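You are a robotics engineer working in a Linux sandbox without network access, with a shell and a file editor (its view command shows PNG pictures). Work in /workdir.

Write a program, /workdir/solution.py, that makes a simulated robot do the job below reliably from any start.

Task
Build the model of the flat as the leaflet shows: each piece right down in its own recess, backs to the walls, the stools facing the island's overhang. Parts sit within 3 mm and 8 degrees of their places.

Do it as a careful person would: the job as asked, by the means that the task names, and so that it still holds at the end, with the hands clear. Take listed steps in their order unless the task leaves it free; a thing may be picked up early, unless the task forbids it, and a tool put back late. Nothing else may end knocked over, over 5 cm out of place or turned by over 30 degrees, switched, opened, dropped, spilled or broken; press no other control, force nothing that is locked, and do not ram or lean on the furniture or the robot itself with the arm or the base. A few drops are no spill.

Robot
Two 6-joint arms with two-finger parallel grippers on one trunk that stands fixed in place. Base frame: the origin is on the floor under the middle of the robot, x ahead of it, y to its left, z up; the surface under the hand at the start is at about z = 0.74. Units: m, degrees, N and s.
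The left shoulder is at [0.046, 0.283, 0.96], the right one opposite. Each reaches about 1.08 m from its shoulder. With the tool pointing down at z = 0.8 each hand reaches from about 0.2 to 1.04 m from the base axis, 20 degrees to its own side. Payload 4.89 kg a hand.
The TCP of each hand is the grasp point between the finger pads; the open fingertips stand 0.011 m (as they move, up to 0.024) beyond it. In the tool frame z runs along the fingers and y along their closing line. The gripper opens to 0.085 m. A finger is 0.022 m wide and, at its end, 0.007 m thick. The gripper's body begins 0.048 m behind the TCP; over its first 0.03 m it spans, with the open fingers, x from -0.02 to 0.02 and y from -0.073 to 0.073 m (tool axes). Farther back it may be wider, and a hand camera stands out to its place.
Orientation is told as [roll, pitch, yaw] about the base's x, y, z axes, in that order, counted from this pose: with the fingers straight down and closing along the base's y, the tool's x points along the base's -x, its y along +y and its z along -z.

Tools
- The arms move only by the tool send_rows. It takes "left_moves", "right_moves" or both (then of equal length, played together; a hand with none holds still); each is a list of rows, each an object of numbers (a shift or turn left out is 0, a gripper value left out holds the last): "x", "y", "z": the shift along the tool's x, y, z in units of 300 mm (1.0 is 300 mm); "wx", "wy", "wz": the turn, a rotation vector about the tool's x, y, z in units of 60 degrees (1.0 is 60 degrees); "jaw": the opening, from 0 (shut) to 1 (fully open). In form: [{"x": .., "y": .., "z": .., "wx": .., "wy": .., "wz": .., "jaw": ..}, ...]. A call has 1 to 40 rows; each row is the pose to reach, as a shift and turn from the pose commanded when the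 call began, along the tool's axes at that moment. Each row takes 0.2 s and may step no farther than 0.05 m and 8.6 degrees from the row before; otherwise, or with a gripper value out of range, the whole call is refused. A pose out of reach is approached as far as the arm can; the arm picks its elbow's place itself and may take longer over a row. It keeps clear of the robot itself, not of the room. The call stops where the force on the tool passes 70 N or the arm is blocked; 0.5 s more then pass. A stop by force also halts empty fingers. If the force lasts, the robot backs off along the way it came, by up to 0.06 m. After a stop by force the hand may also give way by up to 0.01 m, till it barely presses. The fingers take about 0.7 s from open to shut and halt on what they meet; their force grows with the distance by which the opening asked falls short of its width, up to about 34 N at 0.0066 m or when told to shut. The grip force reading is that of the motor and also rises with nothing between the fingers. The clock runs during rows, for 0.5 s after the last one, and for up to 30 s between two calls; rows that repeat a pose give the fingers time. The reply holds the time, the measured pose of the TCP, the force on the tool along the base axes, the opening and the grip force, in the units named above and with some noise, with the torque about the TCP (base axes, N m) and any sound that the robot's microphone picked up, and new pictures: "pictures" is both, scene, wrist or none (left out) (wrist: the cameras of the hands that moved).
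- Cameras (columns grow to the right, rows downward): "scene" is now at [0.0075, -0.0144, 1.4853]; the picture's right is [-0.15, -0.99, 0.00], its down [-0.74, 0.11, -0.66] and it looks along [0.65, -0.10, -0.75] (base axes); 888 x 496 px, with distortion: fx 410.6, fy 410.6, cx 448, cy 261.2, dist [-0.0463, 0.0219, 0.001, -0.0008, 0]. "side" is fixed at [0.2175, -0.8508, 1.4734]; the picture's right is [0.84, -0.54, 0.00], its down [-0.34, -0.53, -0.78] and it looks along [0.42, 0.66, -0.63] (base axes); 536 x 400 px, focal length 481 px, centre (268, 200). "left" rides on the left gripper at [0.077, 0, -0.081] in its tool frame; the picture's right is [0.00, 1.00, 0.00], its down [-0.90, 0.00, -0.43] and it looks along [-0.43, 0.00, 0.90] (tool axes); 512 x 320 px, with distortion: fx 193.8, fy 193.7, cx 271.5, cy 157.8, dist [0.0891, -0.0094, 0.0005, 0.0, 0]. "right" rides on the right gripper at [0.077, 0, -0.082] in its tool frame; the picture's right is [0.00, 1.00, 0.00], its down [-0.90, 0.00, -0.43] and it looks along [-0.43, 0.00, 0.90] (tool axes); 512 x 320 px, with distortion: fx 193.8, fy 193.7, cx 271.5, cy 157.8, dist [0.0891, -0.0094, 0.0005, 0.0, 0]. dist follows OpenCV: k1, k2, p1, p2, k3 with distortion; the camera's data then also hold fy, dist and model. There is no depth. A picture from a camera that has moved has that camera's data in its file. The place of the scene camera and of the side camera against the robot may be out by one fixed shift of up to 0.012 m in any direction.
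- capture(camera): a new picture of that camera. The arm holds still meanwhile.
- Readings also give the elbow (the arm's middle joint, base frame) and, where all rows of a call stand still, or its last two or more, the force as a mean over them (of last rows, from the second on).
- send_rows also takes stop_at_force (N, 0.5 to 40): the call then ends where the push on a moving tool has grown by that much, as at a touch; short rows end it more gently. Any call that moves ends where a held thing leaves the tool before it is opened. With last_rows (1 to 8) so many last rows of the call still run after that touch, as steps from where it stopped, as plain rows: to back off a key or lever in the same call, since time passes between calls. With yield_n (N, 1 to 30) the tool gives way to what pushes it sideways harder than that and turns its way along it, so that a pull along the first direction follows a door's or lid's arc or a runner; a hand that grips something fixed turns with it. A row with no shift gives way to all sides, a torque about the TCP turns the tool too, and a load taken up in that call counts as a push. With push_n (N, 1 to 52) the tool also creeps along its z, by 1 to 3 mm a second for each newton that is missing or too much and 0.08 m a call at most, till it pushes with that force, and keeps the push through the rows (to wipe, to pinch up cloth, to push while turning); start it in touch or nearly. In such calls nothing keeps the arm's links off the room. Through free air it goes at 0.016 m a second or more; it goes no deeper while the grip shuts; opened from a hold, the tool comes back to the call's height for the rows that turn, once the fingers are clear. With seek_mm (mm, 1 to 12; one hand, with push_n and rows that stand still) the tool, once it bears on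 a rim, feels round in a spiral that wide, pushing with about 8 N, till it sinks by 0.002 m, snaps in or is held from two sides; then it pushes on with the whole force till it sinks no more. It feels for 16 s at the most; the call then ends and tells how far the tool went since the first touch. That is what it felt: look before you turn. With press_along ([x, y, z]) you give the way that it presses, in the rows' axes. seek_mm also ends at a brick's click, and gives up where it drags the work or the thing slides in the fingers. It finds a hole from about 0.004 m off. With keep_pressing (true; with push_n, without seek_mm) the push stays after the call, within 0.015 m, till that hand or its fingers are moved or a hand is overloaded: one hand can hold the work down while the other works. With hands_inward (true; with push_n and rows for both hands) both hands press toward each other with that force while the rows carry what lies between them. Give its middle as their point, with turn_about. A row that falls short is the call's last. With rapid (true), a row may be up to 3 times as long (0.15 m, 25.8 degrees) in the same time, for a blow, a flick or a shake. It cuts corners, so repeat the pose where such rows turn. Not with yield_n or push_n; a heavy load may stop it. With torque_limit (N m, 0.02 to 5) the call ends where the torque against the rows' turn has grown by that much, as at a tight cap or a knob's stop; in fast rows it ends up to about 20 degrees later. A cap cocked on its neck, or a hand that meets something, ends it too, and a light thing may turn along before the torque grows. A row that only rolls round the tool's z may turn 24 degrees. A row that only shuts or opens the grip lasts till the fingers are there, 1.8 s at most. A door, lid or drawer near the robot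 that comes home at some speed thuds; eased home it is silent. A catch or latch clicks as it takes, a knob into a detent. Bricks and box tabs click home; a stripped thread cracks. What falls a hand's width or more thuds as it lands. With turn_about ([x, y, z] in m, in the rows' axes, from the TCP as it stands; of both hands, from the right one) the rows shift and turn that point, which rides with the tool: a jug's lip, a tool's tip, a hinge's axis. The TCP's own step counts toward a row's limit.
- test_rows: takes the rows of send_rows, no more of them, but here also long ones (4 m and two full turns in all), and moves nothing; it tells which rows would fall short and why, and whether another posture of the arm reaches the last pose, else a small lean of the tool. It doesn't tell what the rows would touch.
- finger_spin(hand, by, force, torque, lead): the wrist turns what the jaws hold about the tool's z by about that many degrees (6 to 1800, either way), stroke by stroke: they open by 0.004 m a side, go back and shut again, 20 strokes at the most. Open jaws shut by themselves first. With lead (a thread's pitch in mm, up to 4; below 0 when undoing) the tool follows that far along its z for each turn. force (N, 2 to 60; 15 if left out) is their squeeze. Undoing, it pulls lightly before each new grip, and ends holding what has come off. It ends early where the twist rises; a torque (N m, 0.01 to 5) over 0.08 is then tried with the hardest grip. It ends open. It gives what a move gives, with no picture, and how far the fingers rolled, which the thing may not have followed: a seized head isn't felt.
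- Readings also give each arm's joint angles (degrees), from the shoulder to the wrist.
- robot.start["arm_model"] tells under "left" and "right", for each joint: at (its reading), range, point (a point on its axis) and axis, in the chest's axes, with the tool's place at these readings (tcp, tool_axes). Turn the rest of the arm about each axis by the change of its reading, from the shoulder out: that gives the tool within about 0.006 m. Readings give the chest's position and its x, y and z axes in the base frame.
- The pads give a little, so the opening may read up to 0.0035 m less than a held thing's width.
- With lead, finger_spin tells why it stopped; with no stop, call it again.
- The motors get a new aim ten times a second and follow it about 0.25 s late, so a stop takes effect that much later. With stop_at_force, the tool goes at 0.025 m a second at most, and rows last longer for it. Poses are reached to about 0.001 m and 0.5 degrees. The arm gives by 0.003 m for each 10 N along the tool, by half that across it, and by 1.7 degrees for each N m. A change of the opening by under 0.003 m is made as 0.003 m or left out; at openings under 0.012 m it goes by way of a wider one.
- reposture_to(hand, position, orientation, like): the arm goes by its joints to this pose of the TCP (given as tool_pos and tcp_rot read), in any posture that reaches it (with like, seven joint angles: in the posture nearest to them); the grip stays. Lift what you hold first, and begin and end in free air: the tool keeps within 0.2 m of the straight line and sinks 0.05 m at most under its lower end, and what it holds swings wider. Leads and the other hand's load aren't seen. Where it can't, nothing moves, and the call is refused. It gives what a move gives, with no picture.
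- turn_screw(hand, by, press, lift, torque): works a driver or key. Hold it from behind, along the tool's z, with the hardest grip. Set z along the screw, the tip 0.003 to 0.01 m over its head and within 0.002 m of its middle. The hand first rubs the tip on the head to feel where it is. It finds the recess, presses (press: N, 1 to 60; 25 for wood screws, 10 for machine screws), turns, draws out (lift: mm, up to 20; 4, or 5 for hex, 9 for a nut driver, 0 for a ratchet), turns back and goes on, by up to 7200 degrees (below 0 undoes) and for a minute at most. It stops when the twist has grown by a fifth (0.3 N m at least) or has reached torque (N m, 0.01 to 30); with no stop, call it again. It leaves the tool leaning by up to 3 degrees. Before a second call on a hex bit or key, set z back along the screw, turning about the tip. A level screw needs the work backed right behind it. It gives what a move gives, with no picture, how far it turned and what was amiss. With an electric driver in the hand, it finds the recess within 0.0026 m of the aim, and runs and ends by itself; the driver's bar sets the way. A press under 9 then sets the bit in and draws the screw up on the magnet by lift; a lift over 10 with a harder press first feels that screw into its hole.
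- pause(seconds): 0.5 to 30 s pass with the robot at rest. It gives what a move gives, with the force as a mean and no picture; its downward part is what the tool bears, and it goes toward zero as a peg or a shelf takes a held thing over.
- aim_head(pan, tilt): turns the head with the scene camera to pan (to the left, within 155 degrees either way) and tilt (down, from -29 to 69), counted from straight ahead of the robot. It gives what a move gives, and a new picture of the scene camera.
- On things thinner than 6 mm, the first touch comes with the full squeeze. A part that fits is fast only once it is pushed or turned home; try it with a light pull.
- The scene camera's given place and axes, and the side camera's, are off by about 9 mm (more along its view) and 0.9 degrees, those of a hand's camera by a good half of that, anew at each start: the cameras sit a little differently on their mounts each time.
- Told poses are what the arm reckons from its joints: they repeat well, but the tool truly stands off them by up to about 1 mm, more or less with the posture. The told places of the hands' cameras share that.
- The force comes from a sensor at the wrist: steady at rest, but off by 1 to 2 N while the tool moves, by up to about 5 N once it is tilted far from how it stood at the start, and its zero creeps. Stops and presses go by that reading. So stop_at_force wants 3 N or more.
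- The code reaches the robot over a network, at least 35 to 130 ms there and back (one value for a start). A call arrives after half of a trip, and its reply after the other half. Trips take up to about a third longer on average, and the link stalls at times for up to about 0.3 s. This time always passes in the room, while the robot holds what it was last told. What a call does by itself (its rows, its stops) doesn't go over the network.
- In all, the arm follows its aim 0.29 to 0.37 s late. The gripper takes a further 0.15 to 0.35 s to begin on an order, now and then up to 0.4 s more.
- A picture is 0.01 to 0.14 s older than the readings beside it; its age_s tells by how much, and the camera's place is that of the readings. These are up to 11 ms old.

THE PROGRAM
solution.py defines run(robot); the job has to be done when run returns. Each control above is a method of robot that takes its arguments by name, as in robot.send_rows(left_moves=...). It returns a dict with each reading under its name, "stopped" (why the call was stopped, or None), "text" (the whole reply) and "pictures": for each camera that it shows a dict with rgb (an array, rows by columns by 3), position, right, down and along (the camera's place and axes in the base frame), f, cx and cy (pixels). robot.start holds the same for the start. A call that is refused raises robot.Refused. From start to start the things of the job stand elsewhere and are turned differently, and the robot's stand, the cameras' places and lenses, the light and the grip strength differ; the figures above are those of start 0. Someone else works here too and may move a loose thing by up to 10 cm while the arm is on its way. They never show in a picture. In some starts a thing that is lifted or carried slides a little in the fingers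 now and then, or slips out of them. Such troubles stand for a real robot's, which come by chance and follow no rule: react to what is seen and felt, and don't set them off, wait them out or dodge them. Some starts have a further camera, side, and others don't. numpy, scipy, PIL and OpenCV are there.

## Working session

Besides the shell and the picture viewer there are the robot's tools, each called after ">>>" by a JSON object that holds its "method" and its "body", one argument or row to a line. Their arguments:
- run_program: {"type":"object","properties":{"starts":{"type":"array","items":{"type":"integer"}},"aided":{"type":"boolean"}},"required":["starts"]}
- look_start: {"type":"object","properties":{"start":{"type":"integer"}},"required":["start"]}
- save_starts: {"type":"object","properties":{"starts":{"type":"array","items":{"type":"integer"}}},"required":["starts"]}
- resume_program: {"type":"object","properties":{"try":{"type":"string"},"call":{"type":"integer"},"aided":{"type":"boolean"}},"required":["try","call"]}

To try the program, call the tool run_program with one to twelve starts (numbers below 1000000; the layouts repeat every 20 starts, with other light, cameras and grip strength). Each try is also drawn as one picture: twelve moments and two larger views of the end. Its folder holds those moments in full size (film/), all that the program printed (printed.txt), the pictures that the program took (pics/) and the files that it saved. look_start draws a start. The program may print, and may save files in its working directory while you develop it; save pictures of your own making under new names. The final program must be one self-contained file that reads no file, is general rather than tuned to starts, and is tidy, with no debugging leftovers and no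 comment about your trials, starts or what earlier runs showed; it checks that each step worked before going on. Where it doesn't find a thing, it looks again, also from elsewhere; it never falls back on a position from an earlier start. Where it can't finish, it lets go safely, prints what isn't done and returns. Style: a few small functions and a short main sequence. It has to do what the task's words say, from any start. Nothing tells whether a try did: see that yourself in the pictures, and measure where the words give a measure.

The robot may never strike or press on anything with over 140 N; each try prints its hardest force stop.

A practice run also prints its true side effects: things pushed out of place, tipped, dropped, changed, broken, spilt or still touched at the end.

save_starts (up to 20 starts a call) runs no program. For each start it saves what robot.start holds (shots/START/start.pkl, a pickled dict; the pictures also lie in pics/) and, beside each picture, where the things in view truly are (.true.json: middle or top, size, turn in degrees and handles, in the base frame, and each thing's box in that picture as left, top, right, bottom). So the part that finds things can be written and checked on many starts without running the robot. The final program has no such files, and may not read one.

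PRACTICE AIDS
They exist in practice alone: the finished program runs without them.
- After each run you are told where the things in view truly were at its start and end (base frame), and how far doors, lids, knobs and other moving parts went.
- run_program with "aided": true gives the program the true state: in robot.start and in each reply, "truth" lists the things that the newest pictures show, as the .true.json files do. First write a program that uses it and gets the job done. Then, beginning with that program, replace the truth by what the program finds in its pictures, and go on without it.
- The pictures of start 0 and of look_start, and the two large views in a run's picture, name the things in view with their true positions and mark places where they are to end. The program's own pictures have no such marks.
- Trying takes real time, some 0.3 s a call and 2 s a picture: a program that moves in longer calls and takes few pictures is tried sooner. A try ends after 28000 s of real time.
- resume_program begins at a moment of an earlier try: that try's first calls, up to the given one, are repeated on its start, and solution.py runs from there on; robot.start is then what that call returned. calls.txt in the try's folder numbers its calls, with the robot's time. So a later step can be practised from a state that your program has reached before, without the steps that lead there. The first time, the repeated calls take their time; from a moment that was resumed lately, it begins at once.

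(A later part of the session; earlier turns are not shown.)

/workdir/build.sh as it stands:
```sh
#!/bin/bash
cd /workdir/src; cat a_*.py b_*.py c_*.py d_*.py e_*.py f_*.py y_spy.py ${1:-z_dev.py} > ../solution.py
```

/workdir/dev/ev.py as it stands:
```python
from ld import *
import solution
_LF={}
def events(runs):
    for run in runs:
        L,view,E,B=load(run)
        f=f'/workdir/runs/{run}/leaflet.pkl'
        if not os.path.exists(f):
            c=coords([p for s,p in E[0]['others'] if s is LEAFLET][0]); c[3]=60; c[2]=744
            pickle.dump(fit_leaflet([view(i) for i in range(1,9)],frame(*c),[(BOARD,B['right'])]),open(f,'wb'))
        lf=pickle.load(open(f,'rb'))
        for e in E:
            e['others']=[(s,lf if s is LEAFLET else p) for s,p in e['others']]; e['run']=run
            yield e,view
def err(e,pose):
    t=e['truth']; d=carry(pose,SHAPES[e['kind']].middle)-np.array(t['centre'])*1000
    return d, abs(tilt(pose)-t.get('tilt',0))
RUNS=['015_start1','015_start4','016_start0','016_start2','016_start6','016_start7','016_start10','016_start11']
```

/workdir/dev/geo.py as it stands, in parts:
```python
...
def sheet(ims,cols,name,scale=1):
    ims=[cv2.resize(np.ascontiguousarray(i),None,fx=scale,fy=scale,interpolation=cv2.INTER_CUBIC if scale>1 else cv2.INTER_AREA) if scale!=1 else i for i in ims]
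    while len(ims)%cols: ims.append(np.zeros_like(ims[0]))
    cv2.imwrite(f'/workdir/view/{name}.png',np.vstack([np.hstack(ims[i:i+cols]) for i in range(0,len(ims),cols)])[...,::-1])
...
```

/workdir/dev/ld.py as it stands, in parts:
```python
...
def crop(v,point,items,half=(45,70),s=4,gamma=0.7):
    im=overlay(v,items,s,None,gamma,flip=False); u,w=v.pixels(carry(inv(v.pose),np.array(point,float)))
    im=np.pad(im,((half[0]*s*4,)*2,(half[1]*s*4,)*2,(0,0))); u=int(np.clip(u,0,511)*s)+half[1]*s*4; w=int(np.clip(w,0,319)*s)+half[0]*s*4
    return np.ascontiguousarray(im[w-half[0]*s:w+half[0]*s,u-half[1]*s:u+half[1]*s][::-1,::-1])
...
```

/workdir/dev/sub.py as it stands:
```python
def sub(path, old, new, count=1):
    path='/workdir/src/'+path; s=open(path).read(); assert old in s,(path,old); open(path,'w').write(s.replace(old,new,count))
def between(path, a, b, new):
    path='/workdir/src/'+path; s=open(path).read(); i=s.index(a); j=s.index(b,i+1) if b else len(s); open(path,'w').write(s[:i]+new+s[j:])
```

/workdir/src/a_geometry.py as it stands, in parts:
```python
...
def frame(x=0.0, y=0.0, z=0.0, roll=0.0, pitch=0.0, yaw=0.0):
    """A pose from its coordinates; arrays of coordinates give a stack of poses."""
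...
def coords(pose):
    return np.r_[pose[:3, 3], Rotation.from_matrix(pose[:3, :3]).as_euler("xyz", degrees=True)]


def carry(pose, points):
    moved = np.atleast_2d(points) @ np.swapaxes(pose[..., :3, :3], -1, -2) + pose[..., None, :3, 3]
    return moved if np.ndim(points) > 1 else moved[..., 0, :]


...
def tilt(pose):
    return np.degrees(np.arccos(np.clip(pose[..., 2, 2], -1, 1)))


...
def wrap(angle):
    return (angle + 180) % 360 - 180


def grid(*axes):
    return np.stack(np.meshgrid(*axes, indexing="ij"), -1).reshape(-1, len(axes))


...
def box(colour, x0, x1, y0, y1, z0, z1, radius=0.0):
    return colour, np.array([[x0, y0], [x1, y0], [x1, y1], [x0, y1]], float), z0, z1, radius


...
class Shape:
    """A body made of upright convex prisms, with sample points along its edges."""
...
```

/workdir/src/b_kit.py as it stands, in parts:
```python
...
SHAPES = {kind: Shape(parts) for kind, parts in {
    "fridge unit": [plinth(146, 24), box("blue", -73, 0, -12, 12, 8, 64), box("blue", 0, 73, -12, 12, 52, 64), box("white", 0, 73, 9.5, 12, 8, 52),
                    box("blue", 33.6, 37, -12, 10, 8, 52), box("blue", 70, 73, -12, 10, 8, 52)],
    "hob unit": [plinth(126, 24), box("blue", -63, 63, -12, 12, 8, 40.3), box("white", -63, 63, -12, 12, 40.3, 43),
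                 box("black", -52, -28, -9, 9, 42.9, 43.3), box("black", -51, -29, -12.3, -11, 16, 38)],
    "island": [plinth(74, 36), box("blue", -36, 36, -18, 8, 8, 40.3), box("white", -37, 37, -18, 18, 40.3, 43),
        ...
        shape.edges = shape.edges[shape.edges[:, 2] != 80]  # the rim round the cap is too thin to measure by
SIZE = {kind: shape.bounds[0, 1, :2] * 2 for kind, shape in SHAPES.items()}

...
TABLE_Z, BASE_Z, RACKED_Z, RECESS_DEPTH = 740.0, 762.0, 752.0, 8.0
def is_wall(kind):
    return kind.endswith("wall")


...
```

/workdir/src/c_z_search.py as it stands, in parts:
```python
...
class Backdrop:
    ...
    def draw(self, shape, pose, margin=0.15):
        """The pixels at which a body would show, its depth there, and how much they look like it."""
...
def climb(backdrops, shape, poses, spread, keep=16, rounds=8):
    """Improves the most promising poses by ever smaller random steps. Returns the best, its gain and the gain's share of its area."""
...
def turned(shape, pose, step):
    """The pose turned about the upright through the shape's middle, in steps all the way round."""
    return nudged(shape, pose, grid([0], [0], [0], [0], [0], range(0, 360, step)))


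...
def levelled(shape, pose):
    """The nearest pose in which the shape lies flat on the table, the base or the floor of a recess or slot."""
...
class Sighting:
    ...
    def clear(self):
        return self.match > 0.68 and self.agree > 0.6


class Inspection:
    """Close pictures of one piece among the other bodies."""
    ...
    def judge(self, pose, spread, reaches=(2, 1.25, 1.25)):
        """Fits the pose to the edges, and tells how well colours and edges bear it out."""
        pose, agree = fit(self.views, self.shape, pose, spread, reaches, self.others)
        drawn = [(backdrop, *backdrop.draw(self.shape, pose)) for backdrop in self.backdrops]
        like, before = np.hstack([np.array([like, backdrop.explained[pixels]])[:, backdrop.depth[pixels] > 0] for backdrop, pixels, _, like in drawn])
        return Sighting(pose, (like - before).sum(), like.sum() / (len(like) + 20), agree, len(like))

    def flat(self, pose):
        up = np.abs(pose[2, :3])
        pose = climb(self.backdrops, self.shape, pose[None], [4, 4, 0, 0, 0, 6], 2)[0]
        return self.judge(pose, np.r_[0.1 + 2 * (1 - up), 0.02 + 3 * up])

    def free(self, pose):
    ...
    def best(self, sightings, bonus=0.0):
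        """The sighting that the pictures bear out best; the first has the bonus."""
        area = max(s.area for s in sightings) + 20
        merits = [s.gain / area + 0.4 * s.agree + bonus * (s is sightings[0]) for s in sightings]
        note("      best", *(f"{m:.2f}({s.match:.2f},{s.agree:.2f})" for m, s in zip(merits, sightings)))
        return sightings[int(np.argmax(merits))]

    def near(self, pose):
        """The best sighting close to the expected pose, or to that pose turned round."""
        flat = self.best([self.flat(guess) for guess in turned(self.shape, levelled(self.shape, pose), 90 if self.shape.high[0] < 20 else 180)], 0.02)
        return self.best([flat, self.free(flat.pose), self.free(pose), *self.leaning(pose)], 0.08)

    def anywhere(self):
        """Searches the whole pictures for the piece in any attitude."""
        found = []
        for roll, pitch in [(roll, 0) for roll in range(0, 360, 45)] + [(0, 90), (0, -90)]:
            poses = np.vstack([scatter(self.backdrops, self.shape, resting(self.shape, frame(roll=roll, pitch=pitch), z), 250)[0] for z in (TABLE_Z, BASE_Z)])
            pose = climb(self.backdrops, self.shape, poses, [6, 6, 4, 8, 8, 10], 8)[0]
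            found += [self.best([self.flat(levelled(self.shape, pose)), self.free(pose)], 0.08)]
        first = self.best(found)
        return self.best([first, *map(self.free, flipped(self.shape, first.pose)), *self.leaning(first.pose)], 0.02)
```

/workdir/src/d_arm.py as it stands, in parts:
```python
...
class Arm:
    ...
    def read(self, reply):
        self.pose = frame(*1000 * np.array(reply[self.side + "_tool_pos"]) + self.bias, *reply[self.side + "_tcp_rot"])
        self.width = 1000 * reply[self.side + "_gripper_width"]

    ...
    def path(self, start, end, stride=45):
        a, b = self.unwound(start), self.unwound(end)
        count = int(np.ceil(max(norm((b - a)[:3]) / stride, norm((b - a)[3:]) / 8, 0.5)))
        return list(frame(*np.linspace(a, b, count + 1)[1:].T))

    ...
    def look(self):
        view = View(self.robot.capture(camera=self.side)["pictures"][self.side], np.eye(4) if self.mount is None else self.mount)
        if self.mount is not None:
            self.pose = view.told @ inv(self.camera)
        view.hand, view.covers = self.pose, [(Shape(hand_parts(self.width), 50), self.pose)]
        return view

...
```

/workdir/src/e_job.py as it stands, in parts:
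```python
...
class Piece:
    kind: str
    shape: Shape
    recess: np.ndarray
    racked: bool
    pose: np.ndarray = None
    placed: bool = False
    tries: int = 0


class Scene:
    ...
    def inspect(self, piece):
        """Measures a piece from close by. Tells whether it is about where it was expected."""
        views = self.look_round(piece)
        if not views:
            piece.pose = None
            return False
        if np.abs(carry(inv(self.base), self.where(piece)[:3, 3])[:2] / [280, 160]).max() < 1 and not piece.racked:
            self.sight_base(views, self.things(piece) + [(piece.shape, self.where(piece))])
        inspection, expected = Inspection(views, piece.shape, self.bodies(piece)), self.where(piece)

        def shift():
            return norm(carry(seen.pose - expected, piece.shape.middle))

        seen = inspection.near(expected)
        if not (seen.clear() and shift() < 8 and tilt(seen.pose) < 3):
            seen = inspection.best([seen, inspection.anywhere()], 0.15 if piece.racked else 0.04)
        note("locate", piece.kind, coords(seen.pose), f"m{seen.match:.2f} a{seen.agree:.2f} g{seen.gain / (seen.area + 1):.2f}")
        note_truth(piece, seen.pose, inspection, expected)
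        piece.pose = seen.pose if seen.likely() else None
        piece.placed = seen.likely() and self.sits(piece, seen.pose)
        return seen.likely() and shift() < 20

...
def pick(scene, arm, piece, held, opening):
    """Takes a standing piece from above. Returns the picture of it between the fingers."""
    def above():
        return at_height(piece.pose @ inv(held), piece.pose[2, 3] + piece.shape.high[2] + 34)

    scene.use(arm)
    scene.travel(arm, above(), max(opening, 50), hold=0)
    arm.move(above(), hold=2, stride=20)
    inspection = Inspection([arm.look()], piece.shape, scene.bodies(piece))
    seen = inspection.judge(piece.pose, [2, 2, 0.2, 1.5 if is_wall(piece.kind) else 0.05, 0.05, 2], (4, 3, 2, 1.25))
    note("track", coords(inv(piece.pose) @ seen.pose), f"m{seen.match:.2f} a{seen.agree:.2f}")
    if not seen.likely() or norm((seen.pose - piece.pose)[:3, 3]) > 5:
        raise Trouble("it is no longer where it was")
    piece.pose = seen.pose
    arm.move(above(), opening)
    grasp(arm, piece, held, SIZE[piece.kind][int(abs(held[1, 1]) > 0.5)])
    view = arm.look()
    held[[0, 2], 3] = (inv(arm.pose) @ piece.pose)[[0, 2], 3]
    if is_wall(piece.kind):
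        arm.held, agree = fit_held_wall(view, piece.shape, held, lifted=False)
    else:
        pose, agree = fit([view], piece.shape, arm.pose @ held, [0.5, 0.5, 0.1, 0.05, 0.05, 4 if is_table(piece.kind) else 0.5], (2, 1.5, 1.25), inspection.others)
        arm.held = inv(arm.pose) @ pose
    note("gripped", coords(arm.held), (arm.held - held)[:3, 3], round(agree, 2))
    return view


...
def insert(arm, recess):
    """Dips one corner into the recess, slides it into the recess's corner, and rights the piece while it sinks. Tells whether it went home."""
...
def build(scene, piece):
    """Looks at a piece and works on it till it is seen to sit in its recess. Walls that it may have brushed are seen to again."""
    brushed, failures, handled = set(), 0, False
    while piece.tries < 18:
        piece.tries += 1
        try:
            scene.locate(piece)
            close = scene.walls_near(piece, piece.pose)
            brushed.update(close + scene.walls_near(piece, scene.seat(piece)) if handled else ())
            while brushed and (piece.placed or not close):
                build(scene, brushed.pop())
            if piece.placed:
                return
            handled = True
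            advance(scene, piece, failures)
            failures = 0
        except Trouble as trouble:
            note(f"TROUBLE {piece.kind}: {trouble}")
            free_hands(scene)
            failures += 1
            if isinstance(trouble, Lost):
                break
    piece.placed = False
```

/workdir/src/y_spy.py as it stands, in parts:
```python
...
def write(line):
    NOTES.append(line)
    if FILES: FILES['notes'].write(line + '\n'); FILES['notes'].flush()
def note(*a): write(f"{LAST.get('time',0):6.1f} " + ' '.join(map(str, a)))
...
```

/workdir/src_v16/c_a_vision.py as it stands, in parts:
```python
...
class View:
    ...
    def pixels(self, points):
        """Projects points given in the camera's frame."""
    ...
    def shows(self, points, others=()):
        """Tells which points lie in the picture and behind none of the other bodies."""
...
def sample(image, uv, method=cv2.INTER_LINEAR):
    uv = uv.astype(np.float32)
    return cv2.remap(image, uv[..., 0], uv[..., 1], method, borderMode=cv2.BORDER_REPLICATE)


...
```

```bash
cd /workdir; python - <<'E'
import sys; sys.path.insert(0,'dev')
from sub import *
sub('e_job.py','''    while piece.tries < 18:
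        piece.tries += 1
        try:''','''    while piece.effort < 30:
        try:''')
sub('e_job.py','''            handled = True
''','''            handled, piece.effort = True, piece.effort + 1
''')
sub('e_job.py','''            failures += 1
''','''            failures, piece.effort = failures + 1, piece.effort + 1
''')
sub('e_job.py','    tries: int = 0','    effort: int = 0')
E
./build.sh; cat > dev/w3.py <<'E'
from ev import *
import sys
res=[]
runs=sys.argv[2:] or RUNS
for n,(e,view) in enumerate(events(runs)):
    if n%2!=int(sys.argv[1]) or 'truth' not in e: continue
    t=e['truth']; sh=SHAPES[e['kind']]; ex=norm(carry(e['expected'],sh.middle)-np.array(t['centre'])*1000)
    if ex>110 or (not is_wall(e['kind']) and ex<8 and t.get('tilt',0)<3): continue
    I=Inspection([view(i) for i in e['pics']],sh,e['others']); t0=time.time()
    a=I.near(e['expected']); b=None; s=a
    if not (a.clear() and norm(carry(a.pose-e['expected'],sh.middle))<8 and tilt(a.pose)<3):
        b=I.anywhere(); s=I.best([a,b],0.15 if abs(e['expected'][2,3]-752)<0.5 else 0.04)
    d,dt=err(e,s.pose)
    f=lambda x:f'{err(e,x.pose)[0].round()} t{tilt(x.pose):.0f} g{x.gain/(x.area+1):.2f} m{x.match:.2f} a{x.agree:.2f}|' if x else ''
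    print('BAD' if norm(d)>4 or dt>4 else 'ok',e['run'][4:],e['pics'][1],e['kind'],t.get('tilt',0),'ex',round(ex),'near' if s is a else 'any',f(a),f(b),round(time.time()-t0,1),flush=True)
E
export OMP_NUM_THREADS=1 OPENBLAS_NUM_THREADS=1; (timeout 570 dev/go 0 < dev/w3.py > /tmp/o0 & timeout 570 dev/go 1 < dev/w3.py > /tmp/o1; wait); cat /tmp/o0 /tmp/o1 | grep -c ok; cat /tmp/o0 /tmp/o1 | grep BAD | sed -E 's/ +/ /g' | sort -k2,2 -k3,3n; cat /tmp/o0 /tmp/o1 | awk '{s+=$NF; if($NF>m)m=$NF}END{print s/NR,m}'
```

```text
250
BAD start1 189 blue wall 73 ex 66 any [11. 1. 59.] t17 g0.52 m0.65 a0.40| [ 1. -0. 1.] t108 g0.98 m0.98 a0.97| 3.1
BAD start1 191 blue wall 73 ex 1 near [ 2. -0. -0.] t104 g0.99 m0.99 a0.98| [ 1. -0. 2.] t109 g0.98 m0.99 a0.97| 3.3
BAD start10 69 stool 78 ex 12 any [-5. 1. 6.] t0 g0.14 m0.68 a0.44| [-6. 1. -2.] t106 g0.32 m0.64 a0.57| 1.9
BAD start10 137 panelled wall 180 ex 2 near [-2. 0. -0.] t0 g0.76 m0.86 a0.83| 1.1
BAD start10 140 panelled wall 180 ex 2 near [-2. 0. 0.] t0 g0.76 m0.86 a0.83| 1.0
BAD start10 148 panelled wall 180 ex 2 near [-1. 0. 0.] t0 g0.79 m0.87 a0.82| 1.0
BAD start10 151 panelled wall 180 ex 1 near [-1. 0. 0.] t0 g0.79 m0.87 a0.82| 1.3
BAD start10 154 panelled wall 180 ex 1 near [-1. 0. 0.] t0 g0.79 m0.87 a0.82| 1.0
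BAD start10 176 panelled wall 178 ex 5 near [-0. -0. 1.] t2 g0.46 m0.90 a0.70| 1.0
BAD start6 125 small table 90 ex 59 any [-3. -4. 10.] t20 g0.38 m0.74 a0.43| [ 60. -221. 14.] t30 g0.49 m0.81 a0.48| 3.1
BAD start6 341 blue wall 87 ex 9 any [-5. -5. -5.] t90 g0.61 m0.83 a0.49| [-2. -1. -2.] t93 g0.63 m0.90 a0.72| 2.9
BAD start6 343 blue wall 87 ex 9 any [-5. -4. -4.] t90 g0.48 m0.73 a0.45| [-3. -0. 1.] t92 g0.52 m0.82 a0.70| 3.1
BAD start6 351 blue wall 98 ex 10 any [-6. -1. -6.] t90 g0.65 m0.82 a0.44| [-3. 1. 1.] t79 g0.72 m0.90 a0.61| 2.6
BAD start6 353 blue wall 98 ex 10 any [-6. 1. -6.] t90 g0.49 m0.69 a0.38| [-10. 1. 2.] t90 g0.49 m0.73 a0.60| 3.2
BAD start6 355 blue wall 98 ex 9 any [-7. -2. -6.] t90 g0.60 m0.78 a0.45| [-8. 1. -0.] t96 g0.62 m0.84 a0.65| 3.2
BAD start6 357 blue wall 98 ex 9 any [-8. 1. -6.] t90 g0.63 m0.81 a0.36| [-2. 3. -1.] t81 g0.70 m0.89 a0.60| 3.0
BAD start6 359 blue wall 99 ex 8 any [-6. -0. -5.] t90 g0.65 m0.82 a0.40| [-3. 0. 2.] t81 g0.71 m0.91 a0.71| 3.0
BAD start6 361 blue wall 99 ex 10 any [-8. -1. -5.] t90 g0.62 m0.79 a0.40| [-8. 3. 6.] t86 g0.60 m0.86 a0.61| 3.2
BAD start6 433 cream wall 0 ex 5 near [5. 2. 2.] t9 g0.22 m0.81 a0.79| [ 181. -226. 7.] t41 g0.38 m0.48 a0.71| 3.3
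BAD start6 445 cream wall 0 ex 2 near [-3. -2. -2.] t0 g0.69 m0.87 a0.88| 0.6
BAD start7 309 cream wall 0 ex 2 near [-3. -8. 0.] t0 g0.20 m0.80 a0.81| 0.8
2.15351 4.7
```

```bash
cd /workdir; export OMP_NUM_THREADS=1 OPENBLAS_NUM_THREADS=1; timeout 550 dev/go <<'E'
from ev import *
import collections
S=collections.defaultdict(list)
for e,view in events(RUNS):
    if not is_wall(e['kind']) or 'truth' not in e: continue
    d,dt=err(e,e['pose']); sh=SHAPES[e['kind']]; pose=e['pose']; tt=e['truth'].get('tilt',0)
    if norm(d)>3.5: continue
    if dt>5:
        pose=pose@frame(z=80,roll=180)
        if abs(tilt(pose)-tt)>5: continue
    if abs(tt-90)<5:
        # lying: use the yaw of the truth
        if abs(wrap(coords(pose)[5]-e['truth']['yaw']))>90: pose=pose@frame(yaw=180)
    for i in e['pics']:
        v=view(i)
        red, green, blue = np.moveaxis(np.log(cv2.GaussianBlur(v.rgb, (0, 0), 0.6) + 8), 2, 0)
        tone = np.dstack([red - green, blue - green, (red + green + blue) / 3])
        table = (tone[..., 0] < -0.04) & (tone[..., 1] < 0.02) & (tone[..., 0] + tone[..., 1] < -0.18)
        tone=np.float32(tone-np.median(tone[table],0))
        eye=(inv(pose)@v.pose)[:3,3]
        for name,z,s in(('cap',80.3,1),('foot',-0.3,-1)):
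            P=grid(np.linspace(sh.low[0]+5,sh.high[0]-5,20),[0],[z]); look=eye-P
            w=8*s*look[:,2]/np.hypot(look[:,1],look[:,2])*194/norm(look,axis=1); W=carry(pose,P); ok=v.shows(W,e['others'])&(w>2)
            if ok.sum()<6: continue
            uv=v.pixels(carry(inv(v.pose),W[ok]))[None]
            t=np.median(sample(tone,uv)[0],0); up=s*pose[2,2]
            S[(sh.parts[0][0],name,'up' if up>0.7 else 'side')].append((*t,e['run'][9:],i) if 0 else t)
            if up<0.7: print(e['run'][9:],i,e['kind'][:5],tt,name,np.round(t*100),round(w.mean(),1),'dir',round(np.degrees(np.arctan2(s*pose[1,2],s*pose[0,2]))))
np.set_printoptions(precision=2)
for k in sorted(S):
    a=np.array(S[k]); print(k,len(a),*np.percentile(a,[3,50,97],axis=0).T)
E
```

```text
0 271 panel 90 cap [21.  5. 21.] 2.5 dir 78
0 272 panel 90 foot [22.  9. 42.] 2.8 dir 78
0 273 panel 90 cap [ 22.   9. -32.] 2.4 dir -102
0 315 balco 92 foot [ 20.   8. -23.] 3.1 dir -88
0 316 balco 92 foot [ 20.   9. -11.] 2.7 dir -88
2 173 marbl 79 cap [ 29.  -5. -66.] 2.2 dir -18
2 175 marbl 79 foot [ 11.   8. -23.] 2.2 dir 163
2 192 blue  90 cap [  -2.   30. -126.] 2.9 dir -161
2 208 windo 90 foot [ 12.   5. -93.] 2.6 dir 28
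2 211 windo 90 foot [14. 10. -7.] 3.2 dir 6
6 389 balco 68 cap [ 14.  18. -59.] 5.0 dir -94
7 145 panel 106 foot [22.  1. -4.] 3.7 dir 172
7 147 panel 106 foot [ 20.   1. -10.] 4.9 dir 172
7 168 blue  90 foot [-19.  42. -85.] 2.6 dir 178
7 171 blue  90 foot [-24.  43. -93.] 3.6 dir 178
7 172 blue  90 foot [ -44.   41. -107.] 3.0 dir 165
7 175 blue  90 foot [-36.  39. -96.] 2.7 dir 165
10 132 panel 89 foot [ 19.   2. -97.] 2.2 dir 169
10 197 blue  111 foot [-17.  43. -27.] 3.6 dir 176
10 213 windo 90 foot [ 31.  -5. -28.] 2.1 dir -165
10 218 windo 90 foot [ 27.   3. -26.] 2.5 dir -165
11 162 blue  90 foot [-14.  37. -40.] 2.7 dir 115
11 163 blue  90 foot [-12.  33. -35.] 2.2 dir 115
11 180 windo 83 foot [  -1.   -0. -114.] 2.5 dir 101
('cream', 'cap', 'up') 36 [0.15 0.17 0.23] [0.07 0.11 0.12] [-0.17 -0.08  0.04]
('slate', 'cap', 'side') 1 [-0.02 -0.02 -0.02] [0.3 0.3 0.3] [-1.26 -1.26 -1.26]
('slate', 'cap', 'up') 58 [0.12 0.16 0.18] [0.13 0.16 0.18] [-0.17 -0.09  0.13]
('slate', 'foot', 'side') 7 [-0.42 -0.19 -0.12] [0.33 0.41 0.43] [-1.05 -0.85 -0.28]
('slate', 'foot', 'up') 4 [-0.09 -0.08 -0.06] [0.38 0.39 0.4 ] [0.2  0.21 0.25]
('white', 'cap', 'side') 4 [0.15 0.22 0.29] [-0.04  0.07  0.17] [-0.65 -0.45  0.16]
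('white', 'cap', 'up') 200 [0.14 0.17 0.2 ] [0.1  0.14 0.16] [-0.22 -0.06  0.37]
('white', 'foot', 'side') 12 [0.03 0.2  0.29] [-0.03  0.04  0.1 ] [-1.08 -0.23  0.27]
('white', 'foot', 'up') 10 [0.15 0.17 0.18] [0.09 0.1  0.11] [0.59 0.65 0.72]
```

```bash
cd /workdir; python - <<'E'
import sys; sys.path.insert(0,'dev')
from sub import *
sub('b_kit.py','''SIZE = {''','''CAP = Shape([box("grey", -30, 30, -1.5, 1.5, 79.8, 80.1)])
SIZE = {''')
sub('c_z_search.py','''    def flat(self, pose):
        up = np.abs(pose[2, :3])
        pose = climb(self.backdrops, self.shape, pose[None], [4, 4, 0, 0, 0, 6], 2)[0]
        return self.judge(pose, np.r_[0.1 + 2 * (1 - up), 0.02 + 3 * up])
''','''    def level(self, pose, reaches=(2, 1.25, 1.25)):
        up = np.abs(pose[2, :3])
        return self.judge(pose, np.r_[0.1 + 2 * (1 - up), 0.02 + 3 * up], reaches)

    def flat(self, pose):
        return self.level(climb(self.backdrops, self.shape, pose[None], [4, 4, 0, 0, 0, 6], 2)[0])
''')
sub('c_z_search.py','''        flat = self.best([self.flat(guess) for guess in turned(self.shape, levelled(self.shape, pose), 90 if self.shape.high[0] < 20 else 180)], 0.02)
''','''        guesses = turned(self.shape, levelled(self.shape, pose), 90 if self.shape.high[0] < 20 else 180)
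        flat = self.best([self.level(guesses[0], (3, 2, 1.25, 1.25)), *map(self.flat, guesses)], 0.02)
''')
sub('c_z_search.py','''    def anywhere(self):''','''    def right_way_up(self, seen, foot):
        """Tells a wall's cap from its foot: by the colour of the edge that points up, else by the windows or by where the foot was last."""
        options = [self.judge(pose, [0.01] * 6, (1.25,)) for pose in (seen.pose, seen.pose @ frame(z=80, roll=180))]
        upright, inverted = sorted(options, key=lambda option: tilt(option.pose))
        grey = np.hstack([backdrop.draw(CAP, upright.pose)[2] for backdrop in self.backdrops])
        if tilt(upright.pose) < 40 and len(grey) > 30:
            note("   grey", round(np.median(grey), 2))
            return upright if np.median(grey) > 0.45 else inverted
        return self.best(sorted(options, key=lambda option: norm(option.pose[:3, 3] - foot)), 0.03)

    def anywhere(self):''')
sub('e_job.py','''        note("locate", piece''','''        if is_wall(piece.kind) and not ((piece.racked or piece.placed) and tilt(seen.pose) < 40):
            seen = inspection.right_way_up(seen, expected[:3, 3])
        note("locate", piece''')
s=open('dev/w3.py').read()
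s=s.replace("    d,dt=err(e,s.pose)","""    if is_wall(e['kind']):
        G=[]; solution.note=lambda *a:G.append(a[1]) if 'grey' in a[0] else None
        s=I.right_way_up(s,e['expected'][:3,3])
        if G and 0.25<G[0]<0.7: print('GREY',e['run'][4:],e['pics'][1],e['kind'],t.get('tilt',0),G[0])
    d,dt=err(e,s.pose)""").replace("f(a),f(b)","f(s),f(a)").replace("if ex>110 or","if ex>110 or not is_wall(e['kind']) or e['run']=='016_start6' and 340<e['pics'][1]<365 or")
open('dev/w3.py','w').write(s)
E
./build.sh; export OMP_NUM_THREADS=1 OPENBLAS_NUM_THREADS=1; (timeout 570 dev/go 0 < dev/w3.py > /tmp/o0 & timeout 570 dev/go 1 < dev/w3.py > /tmp/o1; wait); cat /tmp/o0 /tmp/o1 | grep -c ok; cat /tmp/o0 /tmp/o1 | grep -v ^ok | sed -E 's/ +/ /g' | sort -k2,2 -k3,3n
```

```text
198
GREY start0 335 cream wall 0 0.68
BAD start1 189 blue wall 73 ex 66 any [ 1. -0. -0.] t107 g0.98 m0.99 a0.98| [ 3. 1. 53.] t30 g0.65 m0.75 a0.51| 4.0
BAD start1 191 blue wall 73 ex 1 any [ 2. -0. -0.] t104 g0.99 m0.99 a0.98| [ 2. -0. -0.] t104 g0.99 m0.99 a0.98| 3.5
GREY start10 140 panelled wall 180 0.26
GREY start10 176 panelled wall 178 0.26
BAD start11 142 panelled wall 0 ex 20 any [ 1. -2. -8.] t0 g0.78 m0.89 a0.76| [ 1. -2. 2.] t0 g0.75 m0.91 a0.58| 3.6
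GREY start11 142 panelled wall 0 0.47
BAD start11 222 cream wall 19 ex 23 any [-0. -2. -0.] t162 g0.56 m0.87 a0.79| [-0. -2. -0.] t18 g0.53 m0.85 a0.89| 3.4
GREY start6 159 panelled wall 0 0.55
GREY start6 301 blue wall 0 0.6
BAD start6 433 cream wall 0 ex 5 any [3. 0. 1.] t5 g0.22 m0.81 a0.86| [3. 0. 1.] t5 g0.22 m0.81 a0.86| 4.8
GREY start6 433 cream wall 0 0.65
BAD start6 445 cream wall 0 ex 2 any [-3. -3. -2.] t180 g0.73 m0.91 a0.74| [-3. -3. -2.] t0 g0.69 m0.87 a0.88| 1.0
GREY start7 309 cream wall 0 0.69
```

```bash
cd /workdir; python - <<'E'
import sys; sys.path.insert(0,'dev')
from sub import *
between('c_z_search.py','    def right_way_up','    def anywhere','''    def right_way_up(self, seen, foot):
        """Tells a wall's cap from its foot: by the colour on top where it stands free, else by the windows or by where the foot was last."""
        options = [self.judge(pose, [0.01] * 6, (1.25,)) for pose in (seen.pose, seen.pose @ frame(z=80, roll=180))]
        upright, inverted = sorted(options, key=lambda option: tilt(option.pose))
        if tilt(upright.pose) < 5 and upright.pose[2, 3] < TABLE_Z + 6:
            grey = np.concatenate([backdrop.draw(CAP, upright.pose)[2] for backdrop in self.backdrops] + [[1]])
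            note("   grey", round(np.median(grey), 2))
            return upright if np.median(grey) > 0.45 else inverted
        return self.best(sorted(options, key=lambda option: norm(option.pose[:3, 3] - foot)), 0.15 if tilt(upright.pose) < 40 else 0.03)

''')
sub('e_job.py','if is_wall(piece.kind) and not ((piece.racked or piece.placed) and tilt(seen.pose) < 40):','if is_wall(piece.kind):')
E
./build.sh; export OMP_NUM_THREADS=1 OPENBLAS_NUM_THREADS=1; timeout 550 dev/go <<'E'
from ev import *
want={'016_start6':(433,445),'016_start11':(142,)}; ims=[]
for e,view in events(want):
    if e['pics'][1] not in want[e['run']]: continue
    sh=SHAPES[e['kind']]; V=[view(i) for i in e['pics']]; t0=time.time(); I=Inspection(V,sh,e['others'])
    a=I.near(e['expected']); b=I.anywhere(); t=e['truth']
    T=frame(*np.array(t['centre'])*1000-[1.3,0,40],0,0,t['yaw']); c=I.level(T)
    print(e['run'],e['pics'][1],e['kind'],t['centre'],t.get('tilt'),*[f'{err(e,x.pose)[0].round()} t{tilt(x.pose):.0f} g{x.gain/(x.area+1):.2f} m{x.match:.2f} a{x.agree:.2f}|' for x in(a,b,c)],[coords(inv(T)@v.pose)[:3].round() for v in V])
    for v in V: ims.append(crop(v,np.array(e['truth']['centre'])*1000,[(sh,a.pose,e['others'],(255,0,0)),(sh,c.pose,e['others'],(0,0,255))],(55,95),4))
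geo.sheet(ims,2,'a')
E
```

```text
016_start6 433 cream wall [0.752, 0.276, 0.792] 0 [3. 0. 2.] t6 g0.22 m0.81 a0.84| [ 184. -234.    2.] t41 g0.40 m0.48 a0.66| [-1. -1.  0.] t0 g0.19 m0.77 a0.65| [array([ -82., -155.,  259.]), array([-29., 178., 253.])]
016_start6 445 cream wall [0.583, 0.02, 0.794] 0 [-3. -2. -2.] t0 g0.69 m0.87 a0.88| [-3. -2.  2.] t5 g0.71 m0.91 a0.81| [-1. -1.  0.] t0 g0.70 m0.90 a0.66| [array([ 72., 161., 250.]), array([  46., -174.,  250.])]
016_start11 142 panelled wall [0.71, 0.051, 0.8] 0 [ 1. -2.  2.] t0 g0.75 m0.91 a0.59| [ 1. -2.  2.] t0 g0.75 m0.91 a0.57| [ 1. -2.  0.] t0 g0.79 m0.93 a0.90| [array([  57., -169.,  275.]), array([107., 139., 275.])]
```

```bash
cd /workdir; ls; wc -l src/*; cat build.sh; ls dev
```

```text
build.sh
dev
pics
runs
shots
solution.py
src
src_v14
src_v15
src_v16
start0
view
  178 src/a_geometry.py
  112 src/b_kit.py
  163 src/c_a_vision.py
  266 src/c_z_search.py
  190 src/d_arm.py
  598 src/e_job.py
   19 src/f_main.py
   55 src/y_spy.py
    1 src/z_dev.py
   25 src/z_drop.py
   22 src/z_probe.py
 1629 total
#!/bin/bash
cd /workdir/src; cat a_*.py b_*.py c_*.py d_*.py e_*.py f_*.py y_spy.py ${1:-z_dev.py} > ../solution.py
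ba.py
ba0.pkl
cal.py
cal7.pkl
colours.pkl
core0.py
core1.py
cs.py
dims.py
elev.py
ev.py
exp1.py
explore_lib.py
fake.py
geo.py
go
ld.py
lg.py
nt
show.py
sub.py
t1.py
t2.py
t3.py
tr.py
vis.py
w3.py
```

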